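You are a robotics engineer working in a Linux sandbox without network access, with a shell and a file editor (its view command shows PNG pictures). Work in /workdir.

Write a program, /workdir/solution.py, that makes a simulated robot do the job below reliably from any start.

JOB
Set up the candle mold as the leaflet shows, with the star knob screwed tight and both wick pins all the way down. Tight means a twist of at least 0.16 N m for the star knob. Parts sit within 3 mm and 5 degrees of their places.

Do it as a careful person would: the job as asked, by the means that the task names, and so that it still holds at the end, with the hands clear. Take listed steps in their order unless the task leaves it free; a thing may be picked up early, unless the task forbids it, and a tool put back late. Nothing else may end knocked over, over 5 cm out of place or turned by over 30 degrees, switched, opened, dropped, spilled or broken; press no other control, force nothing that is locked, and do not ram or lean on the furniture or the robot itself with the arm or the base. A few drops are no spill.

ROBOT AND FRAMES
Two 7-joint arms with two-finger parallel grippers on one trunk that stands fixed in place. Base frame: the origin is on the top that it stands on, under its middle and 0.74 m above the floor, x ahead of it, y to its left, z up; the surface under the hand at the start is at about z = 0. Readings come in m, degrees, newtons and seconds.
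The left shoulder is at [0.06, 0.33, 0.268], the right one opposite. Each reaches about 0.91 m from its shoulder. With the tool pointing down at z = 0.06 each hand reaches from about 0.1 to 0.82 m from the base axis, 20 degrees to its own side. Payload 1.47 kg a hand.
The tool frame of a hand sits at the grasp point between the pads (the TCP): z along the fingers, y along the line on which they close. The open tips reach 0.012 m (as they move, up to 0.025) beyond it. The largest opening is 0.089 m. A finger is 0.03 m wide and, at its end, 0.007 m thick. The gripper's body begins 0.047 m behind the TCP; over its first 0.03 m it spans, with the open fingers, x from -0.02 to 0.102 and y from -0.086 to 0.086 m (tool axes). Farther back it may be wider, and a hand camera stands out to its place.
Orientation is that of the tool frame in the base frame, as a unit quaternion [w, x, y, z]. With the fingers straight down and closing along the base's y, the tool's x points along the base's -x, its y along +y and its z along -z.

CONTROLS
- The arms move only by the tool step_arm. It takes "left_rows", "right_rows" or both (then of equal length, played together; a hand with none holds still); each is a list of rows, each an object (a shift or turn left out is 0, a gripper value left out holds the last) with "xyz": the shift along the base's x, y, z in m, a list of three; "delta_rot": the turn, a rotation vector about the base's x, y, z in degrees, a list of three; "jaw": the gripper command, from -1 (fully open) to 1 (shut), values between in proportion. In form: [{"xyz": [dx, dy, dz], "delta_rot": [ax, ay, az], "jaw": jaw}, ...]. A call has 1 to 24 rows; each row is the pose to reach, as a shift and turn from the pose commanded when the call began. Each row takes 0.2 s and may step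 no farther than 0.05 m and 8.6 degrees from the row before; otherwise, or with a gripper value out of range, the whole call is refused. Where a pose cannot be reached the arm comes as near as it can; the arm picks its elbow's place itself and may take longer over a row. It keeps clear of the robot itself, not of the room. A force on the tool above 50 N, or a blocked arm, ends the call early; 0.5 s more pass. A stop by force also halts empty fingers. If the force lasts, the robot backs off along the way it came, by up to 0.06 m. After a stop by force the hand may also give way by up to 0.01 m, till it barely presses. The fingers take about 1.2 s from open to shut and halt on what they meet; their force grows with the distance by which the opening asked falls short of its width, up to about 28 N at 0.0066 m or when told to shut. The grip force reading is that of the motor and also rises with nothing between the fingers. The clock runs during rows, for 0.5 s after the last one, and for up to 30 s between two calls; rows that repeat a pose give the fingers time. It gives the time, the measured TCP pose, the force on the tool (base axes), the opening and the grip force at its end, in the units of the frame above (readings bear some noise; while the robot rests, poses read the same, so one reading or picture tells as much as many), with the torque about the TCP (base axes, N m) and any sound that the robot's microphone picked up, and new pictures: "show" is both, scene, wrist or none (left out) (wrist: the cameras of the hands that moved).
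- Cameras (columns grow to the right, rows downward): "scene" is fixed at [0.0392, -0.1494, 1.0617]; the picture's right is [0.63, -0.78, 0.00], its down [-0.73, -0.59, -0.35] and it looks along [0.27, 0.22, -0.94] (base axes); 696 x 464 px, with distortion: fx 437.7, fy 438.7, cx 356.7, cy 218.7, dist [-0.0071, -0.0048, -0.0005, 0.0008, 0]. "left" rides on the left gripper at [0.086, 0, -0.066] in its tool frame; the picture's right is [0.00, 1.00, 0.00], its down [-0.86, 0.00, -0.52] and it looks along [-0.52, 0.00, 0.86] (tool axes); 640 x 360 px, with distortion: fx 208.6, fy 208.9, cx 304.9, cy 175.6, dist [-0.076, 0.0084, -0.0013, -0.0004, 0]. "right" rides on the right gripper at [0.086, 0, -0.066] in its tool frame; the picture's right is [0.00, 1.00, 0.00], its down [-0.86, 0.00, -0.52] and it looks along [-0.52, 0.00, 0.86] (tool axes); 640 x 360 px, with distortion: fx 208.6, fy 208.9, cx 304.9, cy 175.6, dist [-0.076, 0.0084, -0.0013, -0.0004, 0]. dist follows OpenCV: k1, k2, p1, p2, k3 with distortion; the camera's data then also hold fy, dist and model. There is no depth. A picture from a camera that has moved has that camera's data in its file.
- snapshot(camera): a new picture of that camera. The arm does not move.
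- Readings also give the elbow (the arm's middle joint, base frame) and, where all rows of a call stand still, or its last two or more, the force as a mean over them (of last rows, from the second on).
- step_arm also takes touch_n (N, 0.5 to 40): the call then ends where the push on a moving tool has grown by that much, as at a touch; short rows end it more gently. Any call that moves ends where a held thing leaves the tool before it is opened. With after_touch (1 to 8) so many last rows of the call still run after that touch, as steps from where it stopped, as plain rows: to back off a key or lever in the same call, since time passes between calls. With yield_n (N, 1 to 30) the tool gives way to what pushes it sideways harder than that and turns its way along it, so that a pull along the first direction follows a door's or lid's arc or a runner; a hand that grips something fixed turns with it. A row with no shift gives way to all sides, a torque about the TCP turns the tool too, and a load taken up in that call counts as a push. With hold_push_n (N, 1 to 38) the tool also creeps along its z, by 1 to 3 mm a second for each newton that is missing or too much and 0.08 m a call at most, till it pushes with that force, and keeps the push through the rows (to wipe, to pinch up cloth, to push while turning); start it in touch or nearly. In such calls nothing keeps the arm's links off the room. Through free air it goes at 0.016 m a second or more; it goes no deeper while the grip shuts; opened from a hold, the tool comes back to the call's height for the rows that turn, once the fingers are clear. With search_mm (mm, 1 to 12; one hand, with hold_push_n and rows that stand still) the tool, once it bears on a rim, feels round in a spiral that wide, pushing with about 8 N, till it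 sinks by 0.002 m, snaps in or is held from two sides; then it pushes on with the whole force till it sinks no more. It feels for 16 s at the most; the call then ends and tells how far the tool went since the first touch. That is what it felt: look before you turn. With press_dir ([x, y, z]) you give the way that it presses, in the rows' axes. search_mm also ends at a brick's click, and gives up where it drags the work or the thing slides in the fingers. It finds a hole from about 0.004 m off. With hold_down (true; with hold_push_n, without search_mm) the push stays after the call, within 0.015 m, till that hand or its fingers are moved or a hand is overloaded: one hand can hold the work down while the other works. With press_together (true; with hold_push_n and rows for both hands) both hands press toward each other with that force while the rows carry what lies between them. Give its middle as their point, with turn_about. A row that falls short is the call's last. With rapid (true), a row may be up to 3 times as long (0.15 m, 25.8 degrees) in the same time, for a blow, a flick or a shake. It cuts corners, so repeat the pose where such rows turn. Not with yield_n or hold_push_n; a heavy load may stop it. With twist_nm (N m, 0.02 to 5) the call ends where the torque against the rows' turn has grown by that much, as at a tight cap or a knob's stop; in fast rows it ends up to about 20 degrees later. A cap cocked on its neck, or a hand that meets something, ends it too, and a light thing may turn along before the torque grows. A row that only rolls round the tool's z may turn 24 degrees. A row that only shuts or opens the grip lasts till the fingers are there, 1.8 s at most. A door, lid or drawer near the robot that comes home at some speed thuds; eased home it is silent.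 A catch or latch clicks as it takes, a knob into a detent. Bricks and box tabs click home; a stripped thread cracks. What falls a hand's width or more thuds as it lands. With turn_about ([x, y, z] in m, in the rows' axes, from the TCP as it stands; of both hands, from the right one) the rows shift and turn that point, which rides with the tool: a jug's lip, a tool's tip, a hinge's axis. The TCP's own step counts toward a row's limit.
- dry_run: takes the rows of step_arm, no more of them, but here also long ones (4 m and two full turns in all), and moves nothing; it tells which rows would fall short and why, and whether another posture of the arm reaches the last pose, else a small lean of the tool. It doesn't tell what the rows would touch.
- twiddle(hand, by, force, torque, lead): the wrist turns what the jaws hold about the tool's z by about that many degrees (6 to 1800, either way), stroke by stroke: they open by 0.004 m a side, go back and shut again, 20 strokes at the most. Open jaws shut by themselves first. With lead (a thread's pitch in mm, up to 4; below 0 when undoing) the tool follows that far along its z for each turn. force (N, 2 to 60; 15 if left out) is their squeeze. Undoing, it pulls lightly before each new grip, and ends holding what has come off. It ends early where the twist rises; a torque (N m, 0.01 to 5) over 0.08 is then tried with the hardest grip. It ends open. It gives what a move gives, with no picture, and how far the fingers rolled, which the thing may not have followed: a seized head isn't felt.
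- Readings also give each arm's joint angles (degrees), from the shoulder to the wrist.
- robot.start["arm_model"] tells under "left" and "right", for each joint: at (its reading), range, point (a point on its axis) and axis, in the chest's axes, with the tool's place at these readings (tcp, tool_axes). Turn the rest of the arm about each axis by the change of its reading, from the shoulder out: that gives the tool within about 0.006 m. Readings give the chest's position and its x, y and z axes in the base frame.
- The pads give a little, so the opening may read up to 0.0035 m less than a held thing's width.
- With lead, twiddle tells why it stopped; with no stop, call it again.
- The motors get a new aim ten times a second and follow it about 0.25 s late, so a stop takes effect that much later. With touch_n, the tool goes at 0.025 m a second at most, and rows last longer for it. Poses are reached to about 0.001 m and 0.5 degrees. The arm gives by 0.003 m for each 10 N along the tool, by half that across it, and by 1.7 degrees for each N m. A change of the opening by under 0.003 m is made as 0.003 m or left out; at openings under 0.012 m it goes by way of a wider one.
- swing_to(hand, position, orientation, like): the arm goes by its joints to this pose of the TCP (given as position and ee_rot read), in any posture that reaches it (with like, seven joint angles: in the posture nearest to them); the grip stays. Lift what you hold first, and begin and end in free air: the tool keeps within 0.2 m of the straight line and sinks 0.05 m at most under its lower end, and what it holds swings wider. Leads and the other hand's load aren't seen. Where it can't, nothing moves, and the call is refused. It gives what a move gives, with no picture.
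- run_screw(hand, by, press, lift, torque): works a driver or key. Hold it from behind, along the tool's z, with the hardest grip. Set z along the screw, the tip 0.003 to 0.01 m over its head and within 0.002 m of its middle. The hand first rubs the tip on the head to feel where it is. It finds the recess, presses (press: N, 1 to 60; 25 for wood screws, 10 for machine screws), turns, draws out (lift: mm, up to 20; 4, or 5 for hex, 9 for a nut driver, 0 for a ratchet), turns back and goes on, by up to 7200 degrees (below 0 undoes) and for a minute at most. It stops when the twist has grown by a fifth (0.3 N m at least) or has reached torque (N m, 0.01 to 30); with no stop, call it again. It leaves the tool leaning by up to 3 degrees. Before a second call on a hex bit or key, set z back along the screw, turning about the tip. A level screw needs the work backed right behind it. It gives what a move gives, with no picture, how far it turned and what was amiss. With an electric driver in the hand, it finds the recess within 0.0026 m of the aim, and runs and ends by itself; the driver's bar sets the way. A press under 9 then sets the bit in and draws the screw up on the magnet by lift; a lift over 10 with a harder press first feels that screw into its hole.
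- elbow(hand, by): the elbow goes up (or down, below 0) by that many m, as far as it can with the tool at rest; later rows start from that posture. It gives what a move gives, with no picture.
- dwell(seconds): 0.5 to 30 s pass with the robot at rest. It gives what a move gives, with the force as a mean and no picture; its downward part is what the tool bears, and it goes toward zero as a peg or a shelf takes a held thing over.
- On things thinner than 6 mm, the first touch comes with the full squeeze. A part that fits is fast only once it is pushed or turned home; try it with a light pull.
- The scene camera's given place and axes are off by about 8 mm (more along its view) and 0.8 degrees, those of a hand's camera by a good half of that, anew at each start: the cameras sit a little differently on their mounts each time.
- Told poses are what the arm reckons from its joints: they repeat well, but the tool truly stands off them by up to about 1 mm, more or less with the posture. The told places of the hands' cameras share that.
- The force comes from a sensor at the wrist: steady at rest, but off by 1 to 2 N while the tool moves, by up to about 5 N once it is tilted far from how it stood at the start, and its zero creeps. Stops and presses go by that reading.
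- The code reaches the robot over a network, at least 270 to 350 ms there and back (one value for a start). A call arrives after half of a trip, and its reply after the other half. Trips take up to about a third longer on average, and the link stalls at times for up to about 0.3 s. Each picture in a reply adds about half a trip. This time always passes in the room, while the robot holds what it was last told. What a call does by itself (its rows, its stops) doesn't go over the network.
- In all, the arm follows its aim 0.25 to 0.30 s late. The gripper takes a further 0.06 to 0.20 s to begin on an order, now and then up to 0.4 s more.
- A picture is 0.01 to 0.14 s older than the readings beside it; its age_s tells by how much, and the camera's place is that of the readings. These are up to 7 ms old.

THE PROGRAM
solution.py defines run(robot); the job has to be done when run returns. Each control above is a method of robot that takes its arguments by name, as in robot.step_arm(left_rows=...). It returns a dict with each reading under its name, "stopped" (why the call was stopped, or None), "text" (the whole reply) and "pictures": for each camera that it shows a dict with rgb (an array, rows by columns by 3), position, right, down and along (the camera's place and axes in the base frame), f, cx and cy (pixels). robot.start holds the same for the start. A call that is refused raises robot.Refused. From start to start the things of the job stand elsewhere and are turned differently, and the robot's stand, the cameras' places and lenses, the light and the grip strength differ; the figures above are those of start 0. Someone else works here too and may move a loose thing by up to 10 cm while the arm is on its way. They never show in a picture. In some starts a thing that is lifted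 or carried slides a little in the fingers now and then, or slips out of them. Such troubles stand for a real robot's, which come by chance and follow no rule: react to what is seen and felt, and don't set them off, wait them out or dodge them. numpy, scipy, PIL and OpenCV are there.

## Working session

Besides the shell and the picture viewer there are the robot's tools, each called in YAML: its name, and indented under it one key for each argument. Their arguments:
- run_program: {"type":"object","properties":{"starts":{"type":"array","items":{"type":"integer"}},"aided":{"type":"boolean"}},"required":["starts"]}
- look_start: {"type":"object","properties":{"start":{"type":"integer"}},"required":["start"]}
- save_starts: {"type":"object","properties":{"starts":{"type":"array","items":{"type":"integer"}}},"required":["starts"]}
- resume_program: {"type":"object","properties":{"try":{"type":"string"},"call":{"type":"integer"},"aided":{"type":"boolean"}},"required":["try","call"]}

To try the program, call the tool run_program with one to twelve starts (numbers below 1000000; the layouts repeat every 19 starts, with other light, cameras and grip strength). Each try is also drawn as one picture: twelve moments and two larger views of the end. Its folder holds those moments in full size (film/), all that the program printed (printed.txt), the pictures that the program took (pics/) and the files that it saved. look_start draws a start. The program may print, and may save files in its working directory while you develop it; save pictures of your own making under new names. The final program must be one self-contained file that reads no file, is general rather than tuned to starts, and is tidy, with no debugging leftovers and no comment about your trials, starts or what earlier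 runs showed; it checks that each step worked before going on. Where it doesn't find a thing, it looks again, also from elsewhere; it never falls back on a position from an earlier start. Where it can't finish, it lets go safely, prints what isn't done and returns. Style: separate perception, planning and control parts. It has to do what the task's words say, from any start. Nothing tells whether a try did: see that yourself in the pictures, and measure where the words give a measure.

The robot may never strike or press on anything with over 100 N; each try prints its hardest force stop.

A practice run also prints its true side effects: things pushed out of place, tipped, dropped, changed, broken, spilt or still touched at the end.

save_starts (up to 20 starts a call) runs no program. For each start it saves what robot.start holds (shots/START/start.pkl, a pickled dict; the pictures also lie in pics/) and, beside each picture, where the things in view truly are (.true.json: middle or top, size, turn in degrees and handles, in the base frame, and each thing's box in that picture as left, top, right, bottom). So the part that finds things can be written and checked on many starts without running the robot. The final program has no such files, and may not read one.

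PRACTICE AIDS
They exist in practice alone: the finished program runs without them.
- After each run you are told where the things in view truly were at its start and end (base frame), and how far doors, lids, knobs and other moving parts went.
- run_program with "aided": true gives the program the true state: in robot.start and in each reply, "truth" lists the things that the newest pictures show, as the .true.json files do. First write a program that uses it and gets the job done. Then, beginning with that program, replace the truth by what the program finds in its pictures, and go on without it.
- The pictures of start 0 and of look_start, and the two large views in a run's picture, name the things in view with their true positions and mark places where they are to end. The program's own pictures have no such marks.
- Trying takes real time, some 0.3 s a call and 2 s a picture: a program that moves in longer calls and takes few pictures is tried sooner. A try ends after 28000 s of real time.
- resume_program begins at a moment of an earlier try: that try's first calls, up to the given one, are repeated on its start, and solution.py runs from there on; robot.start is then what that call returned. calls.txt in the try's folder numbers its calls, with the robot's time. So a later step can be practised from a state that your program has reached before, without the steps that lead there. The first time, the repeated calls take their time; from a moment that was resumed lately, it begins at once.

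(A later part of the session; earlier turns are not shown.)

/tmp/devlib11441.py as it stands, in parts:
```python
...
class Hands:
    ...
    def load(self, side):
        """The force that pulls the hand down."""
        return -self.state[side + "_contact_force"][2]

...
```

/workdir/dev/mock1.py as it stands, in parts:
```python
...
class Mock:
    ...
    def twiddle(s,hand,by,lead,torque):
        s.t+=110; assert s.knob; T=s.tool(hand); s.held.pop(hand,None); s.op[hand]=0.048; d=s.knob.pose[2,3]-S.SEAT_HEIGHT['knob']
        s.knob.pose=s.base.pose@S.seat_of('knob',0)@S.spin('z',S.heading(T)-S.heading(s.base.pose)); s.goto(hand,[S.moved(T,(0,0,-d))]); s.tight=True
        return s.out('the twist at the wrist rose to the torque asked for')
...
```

View /workdir/runs/051_start249/film.png

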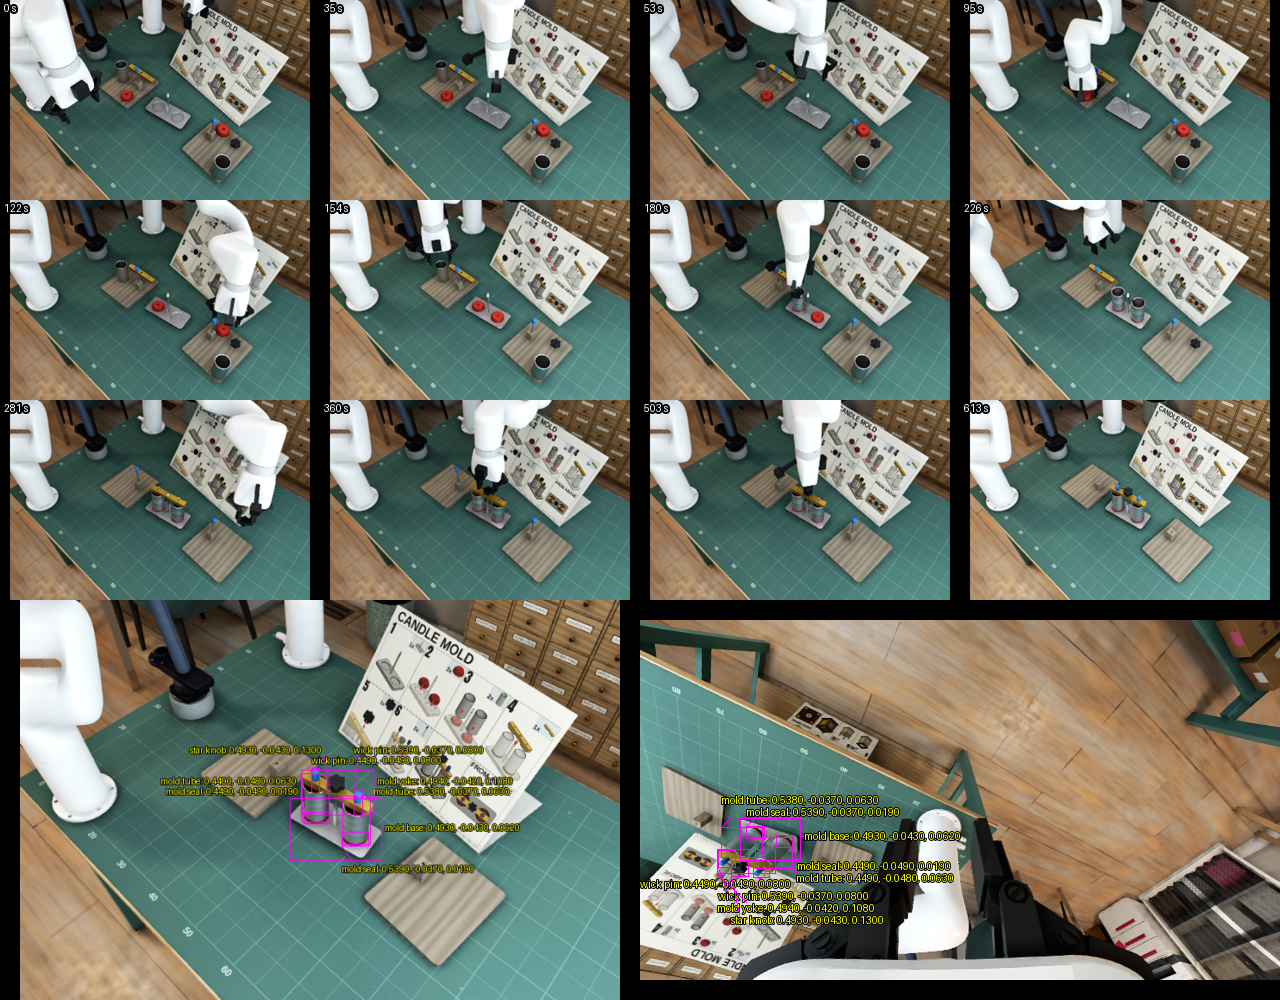

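```bash
cd /workdir/dev; cat src/25_scene.py
```

```text
@dataclass
class Patch:
    """A level area at some height, maybe with a hole, that shows a paint.

    A strict patch may be out of view, but counts heavily where it shows another paint.
    """
    height: float
    paint: str
    area: Solid
    hole: Solid = None
    strict: bool = False


@dataclass
class Sign:
    """How a thing shows from above: patches round the anchor, a point of the thing, which rests in an attitude.

    The patches are tried in the turns given, on a map with this step.
    """
    patches: list
    anchor: tuple
    attitudes: list
    turns: range = range(1)
    step: float = 0.004


def blot(height, paint, around, size, gap):
    """A round or oblong patch of one paint in a band of another."""
    def area(more):
        return drum(size[0] / 2 + more, -1, 1) if len(size) == 1 else box(size[0] + 2 * more, size[1] + 2 * more, -1, 1)
    return [Patch(height, paint, area(0)), Patch(height, around, area(gap + 0.012), area(gap))]


def leaflet_patches():
    """From whichever side it is seen, the leaflet hides the mat, which shows close round its foot."""
    foot, band = blot(0.0, "not mat", "mat", (LEAFLET_WIDTH - 0.02, LEAFLET_DEPTH - 0.02), 0.02)
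    lean = np.tan(np.radians(LEAFLET_LEAN))
    sheet = [Patch(height, "not mat", box(LEAFLET_WIDTH - 0.02, 0.024, -1, 1, y=height * lean - LEAFLET_DEPTH / 2))
             for height in (0.08, 0.16, 0.24)]
    return [band] + [replace(patch, strict=True) for patch in [foot] + sheet]


def attitudes(turns=(0,), tilts=(0,), rolls=(0,)):
    return [spin("z", turn) @ spin("y", tilt) @ spin("z", roll)
            for turn, tilt, roll in itertools.product(turns, tilts, rolls)]


KIT = {"leaflet": 1, "base": 1, "board": 2, "tube": 2, "seal": 2, "pin": 2, "yoke": 1, "knob": 1}
FLAT_LYING = ("leaflet", "base", "board")
HALF_ROUND, COMPASS = range(0, 180, 6), range(0, 360, 30)
TUBE_MIDDLE, PIN_HEAD = (0, 0, TUBE_LENGTH / 2), (0, 0, (HEAD_BOTTOM + PIN_TOP) / 2)
SIGNS = {
    "leaflet": [Sign(leaflet_patches(), (0, LEAFLET_DEPTH / 2, 0), attitudes((0, 180)), range(0, 360, 5), 0.01)],
    "base": [Sign(blot(PLATE[2], "pale", "mat", PLATE[:2], 0.003), (0, 0, 0), attitudes((0, 180)), HALF_ROUND, 0.005)],
    "base with parts": [Sign(blot(PLATE[2], "not mat", "mat", PLATE[:2], 0.003), (0, 0, 0), attitudes((0, 180)),
                             HALF_ROUND, 0.005)],
    "board": [Sign(blot(BOARD[2], "not mat", "mat", BOARD[:2], 0.003), (0, 0, 0), attitudes(), HALF_ROUND, 0.005)],
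    "tube": [Sign(blot(0.09, "dark", "not dark", (0.038,), 0.003), (0, 0, TUBE_LENGTH), attitudes()),
             Sign(blot(0.04, "not mat", "mat", (TUBE_LENGTH, 0.04), 0.006), TUBE_MIDDLE, attitudes(tilts=(90,)),
                  HALF_ROUND),
             Sign(blot(0.045, "pale", "not pale", (TUBE_LENGTH, 0.024), 0.008), TUBE_MIDDLE, attitudes(tilts=(90,)),
                  HALF_ROUND)],
    "seal": [Sign(blot(0.02, "red", "not red", (0.044,), 0.008), (0, 0, FLANGE_TOP),
                  attitudes(tilts=(0, 180)) + attitudes(COMPASS[::3], (18,))),
             Sign(blot(0.03, "red", "not red", (0.014, 0.044), 0.012), (0, 0, 0.008), attitudes((0, 180), (90,)),
                  HALF_ROUND)],
    "yoke": [Sign(blot(0.02, "yellow", "not yellow", YOKE[:2], 0.006), (0, 0, BOSS_HEIGHT),
                  list(spin("x", (0, 90, 180, 270))), HALF_ROUND),
             Sign([Patch(height, "yellow", drum(0.005, -1, 1)) for height in (0.02, 0.073, 0.13)], (0, 0, 0.012),
                  attitudes(COMPASS, (90,)))],
    "pin": [Sign(blot(0.12, "blue", "not blue", (0.014,), 0.006), (0, 0, 0.11), attitudes()),
            *(Sign(blot(height, "blue", "not blue", (0.016,), 0.006), PIN_HEAD, attitudes(range(0, 360, 10), (tilt,)))
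              for height, tilt in ((0.012, 87), (0.055, 65)))],
    "knob": [Sign(blot(0.02, "slate", "not slate", (0.028,), 0.008), (0, 0, 0.014),
                  attitudes((0, 20, 40), (0, 180)) + attitudes(COMPASS, (50, 90), (30,)))],
}
DRIFT = spread((0.001, 0.001, 0.0001), (0.03, 0.03, 1))
SEAT_PLAY = {"seal": 0.005, "tube": 0.005, "yoke": 0.004, "knob": 0.004, "pin": 0.0025}
HEIGHTS_OVER_SEAT = {"knob": (0.0, 0.004, 0.007), "pin": (0.0, 0.005, 0.011, 0.018, 0.026)}

# Where a part that falls over its seat may be caught, in the seat's frame.
CAUGHT = {"yoke": [frame(), *shift(z=BOSS_HEIGHT) @ spin("z", (-10, 0, 10)),
                   *shift(z=0.016) @ spin("x", (-35, -15, 15, 35))],
          "knob": [shift(z=height) @ spin("z", turn) for height in (0.0, 0.006) for turn in (0, 20, 40)],
          "pin": [shift(0, aside, height) for aside in (0, -0.013, 0.013) for height in (0, 0.008, 0.018)]}
CLEAR_SCORE, FAIR_SCORE, FAINT_SCORE, CAUGHT_SCORE, LETDOWN = 1.5, 1.15, 0.85, 0.25, 0.3
TABLE_MIDDLE, TABLE_SPAN = np.array([0.5, 0.0, 0.0]), np.array([0.5, 0.66])


def square_grid(span, step):
    """Points in rows and columns, up to span (in x and y) from the origin."""
    xs, ys = (step * np.arange(-count, count + 1) for count in np.broadcast_to(span / step, 2).astype(int))
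    return np.stack(np.meshgrid(xs, ys, [0.0], indexing="ij"), -1)[:, :, 0]


def paint_maps(views, points, paints, solids):
    """How well a grid of points matches each paint, the nearer views counting more; and which points show."""
    known, matches = np.zeros(points.shape[:2]), {paint: 0 for paint in paints}
    for view in views:
        seen = view.sees(points.reshape(-1, 3), solids).reshape(known.shape)
        weight = seen / ((points - view.camera[:3, 3]) ** 2).sum(2)
        colours = view.colours(view.pixels(points))
        known += weight
        for paint in matches:
            matches[paint] += weight * paint_match(paint, colours)
    return {paint: np.float32(match / (known + 1e-6)) for paint, match in matches.items()}, np.float32(known > 0)


def sightings(views, sign, solids, middle, span):
    """Places within span of the middle where the views show a sign, best first: (pose, how well it matches)."""
    size = max(np.linalg.norm(np.abs(patch.area.pose[:2, 3]) + patch.area.half[:2]) for patch in sign.patches)
    places, cells = middle * (1, 1, 0) + square_grid(span, sign.step), square_grid(size, sign.step)
    scores = np.ones((len(sign.turns),) + places.shape[:2], np.float32)
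    for height in {patch.height for patch in sign.patches}:
        patches = [patch for patch in sign.patches if patch.height == height]
        matches, known = paint_maps(views, places + height * UP, [patch.paint for patch in patches], solids)
        for (score, turn), patch in itertools.product(zip(scores, sign.turns), patches):
            turned = carry(spin("z", -turn), cells)
            mask = (patch.area.distance(turned) < 0) & (patch.hole.distance(turned) > 0 if patch.hole else True)
            match, seen = (cv2.filter2D(values, -1, np.float32(mask / mask.sum()), borderType=cv2.BORDER_CONSTANT)
                           for values in (matches[patch.paint], known))
            share = (match + 1 - seen) ** 5 if patch.strict else match / np.maximum(seen, 0.7)
            score *= np.clip(share, 0, 1) ** (2 / len(sign.patches))
    best = scores.max(0)
    while best.max() > 0.12:
        row, column = np.unravel_index(best.argmax(), best.shape)
        place = places[row, column]
        yield shift(*place) @ spin("z", sign.turns[scores[:, row, column].argmax()]), float(best[row, column])
        best[np.linalg.norm(places - place, axis=2) < 0.02 + size / 4] = 0


class Scene:
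    """What is known of the table and the things on it."""

    def __init__(self, columns):
        self.things = []
        self.robot = MAST + columns
        self.outline = self.spots = self.bare_spots = None
        self.calibrated = False
        self.held = None
        self.last_fitted = []
        self.letdowns = []

    def of_kind(self, kind):
        return [thing for thing in self.things if thing.kind == kind]

    def missing(self, kind):
        return KIT[kind] - sum(member == kind for thing in self.things for member, _ in thing.members())

    def solids(self, without=None):
        return self.robot + [solid for thing in self.things if thing is not without for solid in thing.solids()]

    def map_table(self, views):
        """Finds the outline of the mat, spots all over it, and those before the robot with bare mat all round."""
        places = TABLE_MIDDLE + square_grid(TABLE_SPAN, 0.005)
        matches, _ = paint_maps(views, places, ["mat"], self.robot)
        mat = cv2.medianBlur(np.uint8(matches["mat"] > 0.5), 5)
        count, labels, stats, _ = cv2.connectedComponentsWithStats(mat)
        if count < 2:
            raise Trouble("the mat is not in view")
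        areas = stats[1:, cv2.CC_STAT_AREA]
        mat = np.isin(labels, 1 + np.flatnonzero(areas > 0.15 * areas.max()))
        self.outline = cv2.convexHull(np.float32(places[mat][:, :2]))
        self.spots = np.array([spot for spot in places[::2, ::2].reshape(-1, 3) if self.on_table(spot)])
        bare = (cv2.erode(np.uint8(mat), np.ones((15, 15))) > 0) & (places[..., 0] > 0.19)
        self.bare_spots = places[::4, ::4][bare[::4, ::4]]

    def on_table(self, point, margin=0.0):
        return cv2.pointPolygonTest(self.outline, point[:2].tolist(), True) > -margin

    def at_mold(self, part):
        return any(np.linalg.norm((part.middle - mold.middle)[:2]) < 0.08 for mold in self.of_kind("base"))

    def floor_under(self, points, margin=0.0):
        """The height of the mat, a board or the base plate under each point; they count as wider by the margin."""
        floor = np.zeros(len(points))
        for thing in self.of_kind("board") + self.of_kind("base"):
            plate = thing.solids()[0]
            floor[plate.distance(points * (1, 1, 0) + plate.half[2] * UP) < margin] = 2 * plate.half[2]
        return floor

    def odds_of(self, guess):
        """How likely a pose is before looking.

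        Most parts stand upright, a pin seldom leans, the yoke is seldom askew or on its end, and no part floats
        or cuts into a board.
        """
        if guess.kind in FLAT_LYING:
            return 1.0
        points = guess.points()
        sunk, lifted = ((points[:, 2] - self.floor_under(points, margin)).min() for margin in (-0.002, 0.002))
        odds = np.interp(guess.tilt, (1.5, 3, 120, 150), (1.0, 0.9, 0.9, 0.9 if guess.kind == "knob" else 0.8))
        if guess.kind == "pin" and 15 < guess.tilt < 78:
            odds *= 0.85
        if guess.kind == "yoke":
            rise = np.abs(guess.pose[2, :3])
            odds *= (0.8 if rise.max() < np.cos(np.radians(0.25)) else 1.0) * (0.5 if rise[0] > 0.9 else 1.0)
        return odds * (0.6 if sunk < -0.004 or lifted > 0.004 else 1.0)

    def resting(self, kind, pose):
        """Guesses at a thing, with the doubt of a first sighting: the pose at each height at which it could rest."""
        guess = Thing(kind, pose, spread((0.012, 0.012, 0.0003), (0.1, 0.1, 7)))
        heights, askew = set(self.floor_under(pose[:3, 3] + ring(0.012, 8))), []
        if kind in FLAT_LYING:
            heights = {0.0}
        elif kind == "pin" and guess.tilt < 1:
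            heights, guess.doubt = {PIN_IN_HOLDER}, spread((0.012, 0.012, 0.0003), 0.3)
        elif kind == "pin" and guess.tilt > 80:
            head = carry(pose, PIN_HEAD)
            guess.doubt = spread_about(shift(*head), (0.012, 0.012, 0.0003), (2, 2, 7), guess.middle)
            heights = set(pose[2, 3] - head[2] + HEAD_RADIUS + self.floor_under(head + ring(0.012, 8)))
        elif kind == "yoke":
            heights = {height + pose[2, 3] - guess.points()[:, 2].min() for height in heights}
            askew = [Thing(kind, moved(pose, (max(heights) - pose[2, 3]) * UP), spread((0.012, 0.012, 0.002), 7))]
        elif guess.tilt >= 1:
            points, guess.doubt = guess.points(), spread((0.012, 0.012, 0.002), 7)
            heights = {round(pose[2, 3] + (floor - points[:, 2]).max(), 3)
                       for floor in (min(heights), self.floor_under(points))}
        return [Thing(kind, moved(pose, (height - pose[2, 3]) * UP), guess.doubt) for height in heights] + askew

    def best_leaflet(self, guesses, views):
        """Fits each guess to all views at once; its merit tells how much of the hidden mat it accounts for."""
        hidden, explained = 1.0, np.zeros(len(guesses))
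        for guess in guesses:
            fit([guess], views, [], (14, 8, 5, 3, 2))
        for view in views:
            spots = self.spots[view.sees(self.spots, self.robot)]
            if len(spots):
                votes = 1 - 3 * paint_match("mat", view.colours(view.pixels(spots)[None])[0])
                hidden += np.maximum(votes, 0).sum()
                explained += [votes @ (sheet.blocks(view.camera[:3, 3], spots) | foot.blocks(view.camera[:3, 3], spots))
                              for sheet, foot, *_ in (guess.solids() for guess in guesses)]
        return 2 * explained.max() / hidden, guesses[explained.argmax()]

    def best_guess(self, guesses, views, without):
        """Fits each guess to the nearest views that show it; returns the best one's merit and that guess."""
        if guesses[0].kind == "leaflet":
            return self.best_leaflet(guesses, views)
        points, solids = guesses[0].points()[::7] + 0.002 * UP, self.solids(without)
        worth = [view.sees(points, solids).mean() ** 2 / np.linalg.norm(view.camera[:3, 3] - points.mean(0))
                 for view in views]
        views = [views[i] for i in np.argsort(worth)[::-1][:3 if self.calibrated else 1] if worth[i] > 0]
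        others, flaws = [thing for thing in self.things if thing is not without], {}
        for used, reaches, keep in ((views[:1], (8, 4), 5), (views, (4, 3, 2), 1)):
            merits = []
            for guess in guesses:
                doubt = guess.doubt
                (share, shown), = fit([guess], used, others, reaches)
                if guess not in flaws:
                    flaws[guess] = sum(FLAWS[guess.kind](view, guess, solids) for view in used if guess.kind in FLAWS)
                merits.append(self.odds_of(guess) * share * ramp(shown, 0, 20) * (1 - flaws[guess] / 2))
                guess.doubt = guess.doubt if keep == 1 else doubt
            guesses = [guesses[i] for i in np.argsort(merits)[::-1][:keep]]
        return max(merits), guesses[0]

    def has_room(self, guess, old):
        """Whether a guess is apart from the known things of its kind and, as a part, from the robot and the leaflet."""
        gaps = [np.linalg.norm(guess.middle - Thing(kind, pose).middle)
                for thing in self.things if thing is not old for kind, pose in thing.members() if kind == guess.kind]
        bulky = self.robot + [solid for leaflet in self.of_kind("leaflet") for solid in leaflet.solids()]
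        depth = 0 if guess.kind in FLAT_LYING else -min(solid.distance(guess.points()).min() for solid in bulky)
        return min(gaps, default=1) > (0.16 if guess.kind == "board" else 0.03) and depth < 0.008

    def distrust(self, guess):
        """What a guess loses from its score for the times that such a thing was given up at its place."""
        return LETDOWN * sum(thing.kind == guess.kind and np.linalg.norm(thing.middle - guess.middle) < 0.03
                             for thing in self.letdowns)

    def candidates(self, kind, count, overviews, views, old=None, least=-np.inf):
        """The likeliest new things of a kind, best first, with their merits; near an old one, if that is given."""
        middle, span = (old.middle, 0.11 + old.size / 2) if old else (TABLE_MIDDLE, TABLE_SPAN)
        fitted = old.fitted if old else self.last_fitted if kind == "base" else []
        found, (tries, overhang) = [], (8, 0.04) if kind == "leaflet" and not old or fitted else (count + 2, 0.0)
        for sign in SIGNS["base with parts" if fitted else kind]:
            on_table = ((place, match) for place, match in sightings(overviews, sign, self.solids(old), middle, span)
                        if self.on_table(place[:3, 3], overhang))
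            first = 0
            for place, match in itertools.islice(on_table, tries):
                first = max(first, match)
                if match < 0.35 * first:
                    break
                poses = [place @ attitude for attitude in sign.attitudes]
                guesses = [guess for pose in poses
                           for guess in self.resting(kind, moved(pose, -pose[:3, :3] @ sign.anchor * (1, 1, 0)))]
                for guess in guesses:
                    guess.fitted = list(fitted)
                merit, guess = self.best_guess(guesses, views, old)
                if merit > 0.15 and merit + match > FAINT_SCORE:
                    found.append((merit + match - self.distrust(guess), merit, guess))
        for score, merit, guess in sorted(found, key=lambda entry: -entry[0]):
            if score > least and self.has_room(guess, old):
                yield merit, guess

    def discover(self, overviews, views, kinds=tuple(KIT), least=-np.inf):
        """Looks all over the table for the things that are missing, and adds those that it finds."""
        for kind in kinds:
            count = self.missing(kind)
            for _, thing in itertools.islice(self.candidates(kind, count, overviews, views, least=least), count):
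                self.things.append(thing)
                if kind == "pin" and thing.tilt < 10:
                    self.things.append(Thing("holder", shift(*thing.pose[:2, 3])))

    def look_on_mold(self, kind, end, views):
        """Looks for a lost part that has dropped into its seat high up on the mold, or is caught near that.

        It is measured against the mold as the same views show that, and counts as fitted if views from several
        sides have it all the way in. The knob has to be screwed on in any case.
        """
        mold = self.of_kind("base")[0]
        shown = Thing("base", mold.pose, spread((0.003, 0.003, 0.004), (0.1, 0.1, 3)), mold.fitted)
        fit([shown], views, [thing for thing in self.things if thing is not mold], (5, 3, 2, 2))
        seat = shown.pose @ seat_of(kind, end)
        guesses = [Thing(kind, seat @ offset, spread((0.002, 0.002, 0.004), 4)) for offset in CAUGHT[kind]]
        merit, guess = self.best_guess(guesses, views, None)
        if merit > CAUGHT_SCORE and kind != "knob" and len(views) > 1 and guess.gap_to(seat) < 0.004:
            mold.fitted.append(Thing(kind, seat_of(kind, end)))
        elif merit - self.distrust(guess) / 2 > CAUGHT_SCORE:
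            self.things.append(Thing(kind, mold.pose @ invert(shown.pose) @ guess.pose, guess.doubt))

    def start_anew(self, overviews, views):
        """With the cameras calibrated, measures the leaflet again and finds all other things afresh."""
        _, leaflet = self.best_leaflet(self.resting("leaflet", self.of_kind("leaflet")[0].pose), views)
        self.things, self.calibrated = [leaflet], True
        self.discover(overviews, views)

    def calibrate(self, mount, views):
        """Corrects a camera's mount from views of the same things; returns whether all views agree on the base."""
        marks = [thing for thing in self.things if thing.kind not in ("leaflet", "holder") and thing.tilt < 1]
        for mark in marks:
            mark.doubt = spread((0.01, 0.01, 0.0003), (0.1, 0.1, 5))
        fit(marks, views, self.things, (14, 9, 6, 4, 3, 2, 2), [mount])
        base = self.of_kind("base")[0]
        checks = [self.follow(base, view, base) for view in views if self.shows(base, view)]
        return all(share > 0.35 and base.gap_to(guess.pose) < 0.009 for share, guess in checks)

    def shows(self, thing, view):
        """Whether enough of a thing is in view to tell if it is there."""
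        points = np.vstack([solid.surface() for solid in thing.solids()]) * (1, 1, 0.95) + 0.002 * UP
        return view.sees(points, self.solids(thing)).mean() > 0.5

    def follow(self, thing, view, old):
        """Fits a new guess at the old thing to one view; returns its confirmed share and that guess."""
        guess = Thing(thing.kind, thing.pose, thing.doubt + DRIFT, thing.fitted)
        if thing.kind in FLAT_LYING:
            guess.pose, guess.doubt = shift(*thing.pose[:2, 3]) @ spin("z", heading(thing.pose)), 9 * DRIFT
        (share, _), = fit([guess], [view], [other for other in self.things if other is not old], (5, 3, 2))
        return share, guess

    def refind(self, thing, views):
        """A thing near its known pose or, if that matches better, what the newest view shows round there.

        The signs are those of things on the table, so they are not tried for a part that is caught high on the mold.
        """
        known = Thing(thing.kind, thing.pose, thing.doubt + 9 * DRIFT, thing.fitted)
        merit, known = self.best_guess([known], views, thing)
        if thing.kind in CAUGHT and self.at_mold(thing) and thing.middle[2] > 0.075:
            return known
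        options = [(merit / self.odds_of(known) ** 0.7, known)]
        options += itertools.islice(self.candidates(thing.kind, 1, views[-1:], views, thing), 1)
        return max(options, key=lambda option: option[0])[1]

    def update(self, views, focus, target=None):
        """Checks the things near the focus, and most closely the target, in the newest view.

        A target that is gone is taken off the list; a neighbour stays where it was unless it clearly shows
        elsewhere. Returns how far any of them has moved.
        """
        view, farthest = views[-1], 0.0
        for thing in sorted(self.things, key=lambda thing: thing is not target):
            if thing is not target and (thing is self.held or thing.kind == "holder" or not self.shows(thing, view)
                                        or np.linalg.norm((thing.middle - focus)[:2]) > 0.22):
                continue
            closely = thing is target and thing.kind != "base"
            share, guess = self.follow(self.refind(thing, views) if closely else thing, view, thing)
            if share < 0.35:
                anew = self.follow(self.refind(thing, [view]), view, thing)
                share, guess = anew if anew[0] > share + 0.1 else (share, guess)
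            gap = thing.gap_to(guess.pose) / (3 if thing.kind in ("leaflet", "board") else 1)
            if share > (0.25 if thing is target or gap < 0.004 else 0.45):
                farthest = max(farthest, gap)
                thing.pose, thing.doubt = guess.pose, guess.doubt
            elif thing is target:
                self.give_up(thing)
                return np.inf
        return farthest

    def lose(self, thing):
        self.things.remove(thing)
        if thing.kind == "base":
            self.last_fitted = thing.fitted

    def give_up(self, thing):
        """Takes a thing off the list that may not be where, or what, it seemed to be."""
        self.letdowns.append(thing)
        self.lose(thing)

    def measure_held(self, view, tool, opening):
        """Fits the held part; it is taken to have slid or swivelled between the pads only where that fits better.

        A pose gains nothing by hiding edges that would otherwise show.
        """
        part, others = self.held, [thing for thing in self.things if thing is not self.held]
        pads, place, fits, usual = tool @ shift(z=0.015), invert(tool) @ part.pose, [], None
        narrowing = min(opening / (2 * FLANGE_RADIUS), 1.0) if part.kind == "seal" else 1.0
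        squash = invert(place) @ np.diag([1.0, narrowing, 1.0, 1.0]) @ place
        for slide, swivel, reaches, odds in ((0.0002, 0.2, (4, 2), 1.0), (0.003, 0.4, (8, 4, 2), 0.9),
                                             (0.003, 4.0, (8, 4, 2), 0.8), (0.012, 12.0, (18, 10, 5, 3, 2), 0.7)):
            doubt = spread_about(pads, (slide / 12, 0.001, 0), (0.4, swivel, 0.4), part.middle)
            guess = Thing(part.kind, part.pose @ squash, doubt + spread((0.0001, 0.0001, slide), 0))
            (share, shown), = fit([guess], [view], others, reaches)
            usual = usual or max(shown, 1)
            fits.append((odds * share * min(shown / usual, 1), guess.pose @ np.linalg.inv(squash)))
        merit, pose = max(fits, key=lambda entry: entry[0])
        if merit > 0.2:
            part.pose = pose
        return merit > 0.2

    def measure_on(self, mold, part, view, doubt, heights=(0.0,)):
        """Fits a part on the mold by itself, from some heights over its seat; returns the best share and pose."""
        rest = Thing("base", mold.pose, fitted=[other for other in mold.fitted if other is not part])
        others, fits = [thing for thing in self.things if thing is not mold] + [rest], []
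        for height in heights:
            guess = Thing(part.kind, moved(mold.pose @ part.pose, height * UP), doubt)
            (share, shown), = fit([guess], [view], others, (6, 3, 2))
            fits.append((share * ramp(shown, 0, 20), guess.pose))
        return max(fits, key=lambda entry: entry[0])

    def pin_seat(self, mold, end, view):
        """A pin's seat at one end of the mold, under the hole of the yoke as that really lies."""
        seat = mold.pose @ seat_of("pin", end)
        yoke = next(part for part in mold.fitted if part.kind == "yoke")
        share, pose = self.measure_on(mold, yoke, view, spread((0.001, 0.001, 0.0003), 0.6))
        if share > 0.5:
            holes = carry(pose, [(-CAVITY_X, 0, YOKE[2]), (CAVITY_X, 0, YOKE[2])])
            seat[:2, 3] = holes[np.linalg.norm(holes - seat[:3, 3], axis=1).argmin(), :2]
        return seat

    def seat(self, part, end, view):
        """Counts a part as fitted if the view shows it in its seat; otherwise it is a loose part again.

        The knob is on its thread by then and stays there; it fails the check only if it clearly shows too high.
        """
        mold = self.of_kind("base")[0]
        seat = nearest_twin(part.kind, seat_of(part.kind, end), invert(mold.pose) @ part.pose, part.kind == "knob")
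        fitted = Thing(part.kind, seat)
        self.things.remove(part)
        mold.fitted.append(fitted)
        self.update([view], mold.middle, mold)
        if part.kind in HEIGHTS_OVER_SEAT:
            doubt, least = spread((0.0005, 0.0005, 0.003), (0.3, 0.3, 1.8)), 0.6
        else:
            doubt, least = spread((0.003, 0.003, 0.001), 1.8), 0.3
        share, pose = self.measure_on(mold, fitted, view, doubt, HEIGHTS_OVER_SEAT.get(part.kind, (0.0,)))
        shown, seated = share > least, fitted.gap_to(invert(mold.pose) @ pose) < SEAT_PLAY[part.kind]
        if part.kind == "knob" or shown and seated:
            return seated or not shown
        mold.fitted.remove(fitted)
        if shown:
            self.things.append(Thing(part.kind, pose, 9 * DRIFT))
        return False
```

```bash
cd /workdir/runs; for r in 051_start*; do echo $r $(grep -B1 twiddle $r/calls.txt | awk '$4=="twiddle"{printf "%s:%.0fs ", $1, $2-p} {p=$2}'); done; cd 051_start249; ls pics | tail -50 | tr '\n' ' '; sed -n 135,150p calls.txt; ls film; cat pics/$(ls pics | grep json | tail -1)
```

```text
051_start245 185:64s 186:72s
051_start246 212:63s 213:73s
051_start247 189:65s 190:72s
051_start248 159:64s 160:71s
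051_start249 174:23s 199:63s 200:47s 201:2s 202:2s 203:2s 204:2s 205:2s
051_start250 168:66s 169:74s
051_start251 191:65s 192:70s
051_start252 157:66s 158:73s
051_start253 178:65s 179:74s
051_start254 157:64s 158:73s
051_start255 181:64s 182:72s
051_start256 176:66s 177:72s
167_left.json 167_left.png 169_left.json 169_left.png 173_left.json 173_left.png 178_left.json 178_left.png 180_left.json 180_left.png 183_left.json 183_left.png 185_left.json 185_left.png 187_left.json 187_left.png 189_left.json 189_left.png 194_left.json 194_left.png 196_left.json 196_left.png 198_left.json 198_left.png 245_left.json 245_left.png 249_left.json 249_left.png 251_left.json 251_left.png 256_left.json 256_left.png 258_left.json 258_left.png 260_left.json 260_left.png 268_left.json 268_left.png 276_right.json 276_right.png 278_right.json 278_right.png 282_right.json 282_right.png 284_right.json 284_right.png 286_right.json 286_right.png 295_right.json 295_right.png 135 263.5 s swing_to
136 266.7 s swing_to
137 269.1 s swing_to
138 269.4 s snapshot
139 272.4 s step_arm
140 272.8 s snapshot
141 277.1 s step_arm
142 278.8 s step_arm
143 280.5 s step_arm
144 280.8 s snapshot
145 283.0 s swing_to
146 286.2 s swing_to
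147 288.1 s step_arm
148 288.5 s snapshot
149 293.2 s swing_to
150 293.5 s snapshot
00_0s.png
01_35s.png
02_53s.png
03_95s.png
04_122s.png
05_154s.png
06_180s.png
07_226s.png
08_281s.png
09_360s.png
10_503s.png
11_613s.png
{"position": [0.6231, -0.0256, 0.2475], "right": [0.129, -0.9916, -0.0058], "down": [-0.8461, -0.113, 0.5209], "along": [-0.5172, -0.0623, -0.8536], "f": 208.6, "cx": 304.9, "cy": 175.6, "fy": 208.9, "dist": [-0.076, 0.0084, -0.0013, -0.0004, 0], "model": "radial", "age_s": 0.032}
```

```bash
cd /workdir/runs; grep -A48 ">> start_thread" 050_start242/log.txt | cut -c1-330 | head -40; grep -h "twidd" 04[5-9]*/log.txt 050*/log.txt | sed 's/.*op[0-9.]*\/[0-9]* //' | cut -c1-100 | sed 's/[0-9]\+/N/g' | sort | uniq -c
```

```text
>> start_thread 
   c197 t441 step_ l 17x delta_rot=[-0.28, 0.28, -200.0] {'hold_push_n': 4, 'twist_nm': 0.12} -> [190.6, 79.7, 158.5] F[-0.4, 6.9, 4.6] Tz0.02 op32.0/28 
   c198 t442 step_ l 1x xyz=[0.0, 0.0, 0.8]  -> [190.6, 79.7, 158.5] F[2.1, 3.4, 1.0] Tz0.01 op32.0/28 
   c199 t443 step_ l 1x xyz=[0.0, 0.0, 0.8]  -> [190.6, 79.7, 158.5] F[0.1, 4.1, 0.3] Tz0.02 op32.0/28 
   c200 t444 step_ l 1x xyz=[0.0, 0.0, 0.8]  -> [190.5, 79.6, 158.5] F[3.0, 0.9, -3.6] Tz0.0 op32.0/28 
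<< start_thread True
>> screw_down 
   c201 t511 twidd l  {'by': 1800, 'lead': 1.25, 'torque': 0.12} -> [188.3, 80.1, 154.4] F[0.5, 0.3, 0.1] Tz0.01 op48.0/0 
   c202 t570 twidd l  {'by': 1800, 'lead': 1.25, 'torque': 0.12} -> [188.4, 79.6, 151.9] F[0.6, 0.0, 0.2] Tz0.0 op48.0/0 the twist at the wrist rose to the torque asked for
   c203 t572 step_ l 1x jaw=1.0  -> [188.4, 79.7, 151.9] F[2.1, -0.6, 0.4] Tz0.02 op32.0/28 
   c204 t574 step_ l 3x xyz=[0.0, 0.0, 0.0] {'hold_push_n': 13} -> [188.5, 79.6, 151.8] F[-2.3, 5.8, 13.4] Tz-0.06 op32.0/28 
   c205 t575 step_ l 2x delta_rot=[-0.03, 0.02, -2.5]  -> [188.5, 79.6, 151.7] F[-3.9, 7.0, 14.3] Tz0.17 op32.0/27 
   c206 t576 step_ l 2x delta_rot=[-0.03, 0.02, -2.5]  -> [188.5, 79.5, 151.7] F[-3.9, 5.7, 13.7] Tz0.11 op32.0/28 
   c207 t578 step_ l 2x delta_rot=[-0.03, 0.02, -2.5]  -> [188.5, 79.5, 151.6] F[-4.1, 8.0, 15.0] Tz0.25 op32.0/28 
   c208 t579 step_ l 2x delta_rot=[-0.03, 0.03, -2.5]  -> [188.4, 79.5, 151.6] F[-4.2, 7.2, 14.9] Tz0.26 op32.0/28 
   c209 t580 step_ l 2x delta_rot=[-0.03, 0.02, -2.5]  -> [188.4, 79.5, 151.5] F[-3.8, 4.1, 10.7] Tz0.2 op32.0/28 
   c210 t582 step_ l 2x delta_rot=[-0.03, 0.02, -2.5]  -> [188.4, 79.5, 151.4] F[-3.7, 8.1, 14.0] Tz0.35 op32.0/28 
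   c211 t583 step_ l 2x delta_rot=[-0.03, 0.03, -2.5]  -> [188.5, 79.3, 151.5] F[-3.4, 7.1, 12.9] Tz0.33 op32.0/28 
   c212 t584 step_ l 3x xyz=[0.0, 0.0, 0.0] {'hold_push_n': 1} -> [188.4, 79.4, 151.4] F[-1.7, 3.8, 3.3] Tz0.21 op32.0/28 
<< screw_down True
   c213 t586 step_ l 1x jaw=-0.12  -> [188.4, 79.4, 151.3] F[0.0, 0.2, 0.2] Tz0.0 op50.0/0 
   c214 t588 step_ l 3x xyz=[0.4, -0.4, 40.0]  -> [189.1, 79.6, 192.1] F[0.5, 0.1, 0.3] Tz-0.01 op50.0/0 
   c215 view56
report knob 0.86 [0.1, 0.0, 0.3] 0.0
   c216 t589 step_ l 1x xyz=[1.5, 0.3, 20.8]  -> [190.2, 79.7, 213.3] F[0.1, 0.2, 0.0] Tz0.0 op50.0/0 
>> fetch 
<< fetch 85
>> take ('pi:l0', 1.2)
   c217 t592 step_ l 1x jaw=0.28  -> [190.2, 79.6, 212.8] F[0.3, 0.4, -0.2] Tz0.0 op32.0/0 
   c218 t594 swing l   -> [270.1, -82.1, 190.0] F[0.6, 0.0, 0.1] Tz-0.01 op32.0/0 
>> look_at 
   c219 view57
<< look_at ('pin', None, 0.77)
   c220 t596 step_ l 1x xyz=[-0.0, -0.0, -15.0]  -> [270.3, -81.7, 174.4] F[0.0, 0.1, 0.2] Tz0.01 op32.0/0 
>> look_at 
   c221 view58
<< look_at ('pin', None, 0.8)
   c222 t601 step_ l 7x xyz=[0.4, -0.4, -40.0] delta_rot=[0.21, 0.07, -0.08] {'touch_n': 5} -> [269.9, -82.0, 134.5] F[0.2, 0.4, 0.4] Tz0.01 op32.0/0 
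   c223 t602 step_ l 1x jaw=1.0  -> [270.0, -82.0, 134.7] F[0.3, 0.0, 0.1] Tz0.01 op14.0/28 
   c224 t604 step_ l 5x xyz=[0.0, 0.0, 134.3] delta_rot=[-0.21, -0.07, 0.08]  -> [270.2, -81.4, 268.4] F[0.0, 0.4, -0.3] Tz0.01 op14.0/28 
     30 
      1 the arm has no room for the strokes
     28 the twist at the wrist rose to the torque asked for
```

```bash
cd /workdir/runs; grep -B6 -A12 "no room for the strokes" 04[5-9]*/log.txt 050*/log.txt | cut -c1-260; cd 051_start249; python3 - <<'EOF'
import cv2,numpy as np,json,glob
fs=sorted(glob.glob('pics/*.png'))
for f in fs[-26:]:
    j=json.load(open(f[:-3]+'json')); R=np.array([j['right'],j['down'],j['along']]).T@np.array([[0,1,0],[-0.8572,0,-0.515],[-0.515,0,0.8572]])
    print(f,(np.array(j['position'])-R@[0.086,0,-0.066]).round(4),R[:,2].round(3),R[:,0].round(2))
ims=[]
for n in ('183','189','194','196','198','245'):
    im=cv2.imread(f'pics/{n}_left.png'); cv2.putText(im,n,(4,18),0,0.6,(0,255,255),2); ims.append(im)
cv2.imwrite('/tmp/b.png',np.vstack([np.hstack(ims[i:i+2]) for i in (0,2,4)]))
EOF
```

```text
045_start226/log.txt-   c573 t1175 step_ l 1x xyz=[0.0, 0.0, 0.8]  -> [475.4, -52.4, 159.8] F[-0.2, 1.0, 3.8] Tz0.05 op32.0/28 
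045_start226/log.txt-   c574 t1176 step_ l 1x xyz=[0.0, 0.0, 0.8]  -> [475.4, -52.3, 159.8] F[0.5, -0.1, 1.5] Tz0.0 op32.0/28 
045_start226/log.txt-   c575 t1177 step_ l 1x xyz=[0.0, 0.0, 0.8]  -> [475.4, -52.4, 159.8] F[1.4, -0.4, -1.3] Tz0.03 op32.0/28 
045_start226/log.txt-   c576 t1178 step_ l 1x xyz=[0.0, 0.0, 0.8]  -> [475.4, -52.4, 159.8] F[1.1, -1.0, -4.1] Tz0.0 op32.0/28 
045_start226/log.txt-<< start_thread True
045_start226/log.txt->> screw_down 
045_start226/log.txt:   c577 t1223 twidd l  {'by': 1800, 'lead': 1.25, 'torque': 0.12} -> [476.0, -52.0, 159.8] F[0.5, -0.4, 1.0] Tz0.02 op35.6/28 the arm has no room for the strokes
045_start226/log.txt-   c578 t1225 step_ l 3x delta_rot=[0.06, 0.26, 60.0]  -> [476.1, -51.9, 160.0] F[0.9, -0.5, 1.3] Tz0.02 op35.6/28 
045_start226/log.txt-   c579 t1226 step_ l 1x jaw=1.0  -> [476.1, -51.9, 160.0] F[0.6, -0.1, 1.0] Tz0.05 op35.6/28 
045_start226/log.txt-   c580 t1227 step_ l 3x xyz=[0.0, 0.0, 0.0] {'hold_push_n': 13} -> [476.1, -52.0, 160.0] F[-1.6, 4.4, 13.8] Tz0.05 op35.6/28 
045_start226/log.txt-   c581 t1229 step_ l 2x delta_rot=[0.01, -0.01, -2.5]  -> [476.1, -52.0, 160.0] F[-1.5, 4.6, 13.4] Tz0.02 op35.6/28 
045_start226/log.txt-   c582 t1230 step_ l 2x delta_rot=[0.01, -0.01, -2.5]  -> [476.0, -52.0, 159.9] F[-2.0, 4.5, 13.6] Tz0.05 op35.6/28 
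045_start226/log.txt-   c583 t1231 step_ l 2x delta_rot=[0.02, -0.01, -2.5]  -> [476.1, -52.0, 159.9] F[-1.8, 4.3, 13.6] Tz0.05 op35.6/27 
045_start226/log.txt-   c584 t1233 step_ l 2x delta_rot=[0.01, -0.01, -2.5]  -> [476.1, -52.0, 159.8] F[-2.1, 4.5, 13.9] Tz0.05 op35.6/28 
045_start226/log.txt-   c585 t1234 step_ l 2x delta_rot=[0.01, -0.01, -2.5]  -> [476.0, -52.0, 159.8] F[-1.8, 4.2, 13.7] Tz0.05 op35.6/27 
045_start226/log.txt-   c586 t1235 step_ l 2x delta_rot=[0.01, -0.01, -2.5]  -> [476.0, -52.1, 159.8] F[-1.9, 4.5, 13.8] Tz0.04 op35.6/28 
045_start226/log.txt-   c587 t1237 step_ l 2x delta_rot=[0.01, -0.01, -2.5]  -> [476.0, -52.0, 159.7] F[-2.0, 5.0, 13.3] Tz0.05 op35.6/28 
045_start226/log.txt-   c588 t1238 step_ l 2x delta_rot=[0.01, -0.01, -2.5]  -> [476.0, -52.1, 159.7] F[-2.1, 5.1, 13.4] Tz0.06 op35.6/28 
045_start226/log.txt-   c589 t1239 step_ l 2x delta_rot=[0.01, -0.01, -2.5]  -> [476.0, -52.1, 159.7] F[-1.6, 4.6, 11.9] Tz0.05 op35.6/28 
pics/159_right.png [ 0.492  -0.0423  0.1674] [-0.003  0.003 -1.   ] [ 0.99  0.13 -0.  ]
pics/167_left.png [0.7548 0.0278 0.1744] [ 0.161 -0.299 -0.941] [ 0.45 -0.83  0.34]
pics/169_left.png [0.755  0.0269 0.0814] [ 0.162 -0.298 -0.941] [ 0.45 -0.83  0.34]
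pics/173_left.png [0.7604 0.0141 0.1789] [ 0.162 -0.298 -0.941] [ 0.45 -0.83  0.34]
pics/178_left.png [ 0.5524 -0.1418  0.1802] [ 0.323  0.095 -0.942] [0.91 0.26 0.34]
pics/180_left.png [ 0.5168 -0.0244  0.1988] [ 0.001  0.001 -1.   ] [-0.77 -0.63 -0.  ]
pics/183_left.png [ 0.4715 -0.0242  0.1995] [-0.001  0.002 -1.   ] [ 0.76 -0.65 -0.  ]
pics/185_left.png [ 0.4784 -0.0689  0.199 ] [ 0.001  0.001 -1.   ] [0.51 0.86 0.  ]
pics/187_left.png [ 0.5552 -0.142   0.1747] [-0.002  0.002 -1.   ] [ 0.72 -0.69 -0.  ]
pics/189_left.png [ 0.5553 -0.1434  0.0763] [-0.002  0.002 -1.   ] [ 0.72 -0.69 -0.  ]
pics/194_left.png [ 0.5557 -0.1445  0.18  ] [-0.002  0.002 -1.   ] [ 0.72 -0.69 -0.  ]
pics/196_left.png [ 0.4935 -0.0434  0.1915] [ 0.     0.004 -1.   ] [ 0.62 -0.79 -0.  ]
pics/198_left.png [ 0.4939 -0.0426  0.1733] [ 0.     0.004 -1.   ] [ 0.61 -0.79 -0.  ]
pics/245_left.png [ 0.4937 -0.0444  0.2056] [ 0.002  0.01  -1.   ] [-0.6  -0.8  -0.01]
pics/249_left.png [ 0.3187 -0.027   0.1887] [ 0.006 -0.005 -1.   ] [ 0.49 -0.87  0.01]
pics/251_left.png [ 0.3194 -0.0271  0.1735] [ 0.006 -0.004 -1.   ] [ 0.48 -0.87  0.01]
pics/256_left.png [ 0.3192 -0.0274  0.2694] [ 0.005 -0.004 -1.   ] [ 0.49 -0.87  0.01]
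pics/258_left.png [ 0.4494 -0.0477  0.2688] [-0.002 -0.001 -1.   ] [ 0.99  0.14 -0.  ]
pics/260_left.png [ 0.4499 -0.0473  0.2654] [-0.01 -0.01 -1.  ] [ 0.99  0.14 -0.01]
pics/268_left.png [ 0.45   -0.0464  0.1808] [-0.01 -0.01 -1.  ] [ 0.99  0.14 -0.01]
pics/276_right.png [ 0.6784 -0.0256  0.1914] [-0.01   0.022 -1.   ] [ 0.51 -0.86 -0.02]
pics/278_right.png [ 0.6786 -0.026   0.1766] [-0.01   0.022 -1.   ] [ 0.51 -0.86 -0.02]
pics/282_right.png [ 0.6445 -0.0426  0.271 ] [-0.012  0.02  -1.   ] [ 0.51 -0.86 -0.02]
pics/284_right.png [ 0.5372 -0.0368  0.2711] [-0.005  0.002 -1.   ] [ 0.99  0.13 -0.  ]
pics/286_right.png [ 0.5366 -0.0363  0.2684] [-0.005  0.002 -1.   ] [ 0.99  0.13 -0.  ]
pics/295_right.png [ 0.5373 -0.0364  0.1821] [-0.008  0.005 -1.   ] [ 0.99  0.13 -0.01]
```

View /tmp/b.png

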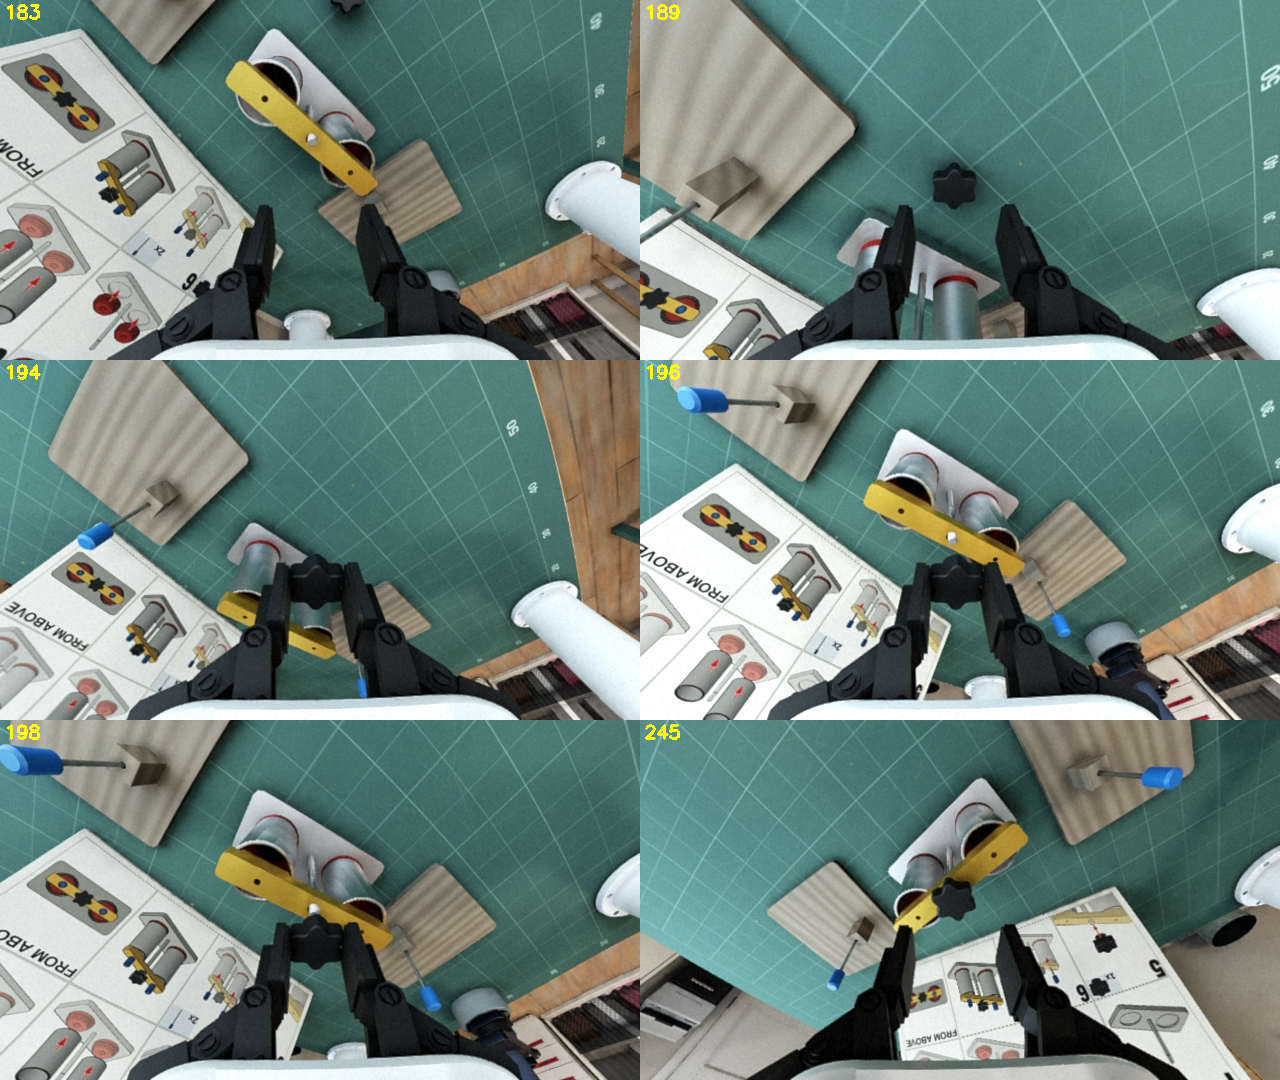

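```bash
cd /workdir; cat > solution.py <<'EOF'
def run(robot):
    s = robot.start
    print({k: s[k] for k in s if k.startswith('left_')})
    for i in range(2):
        o = robot.twiddle(hand='left', by=1800, lead=1.25, torque=0.12)
        print('STOPPED', o['stopped']); print(o['text'][:900]); print([k for k in o])
EOF
```

```text
(no output)
```

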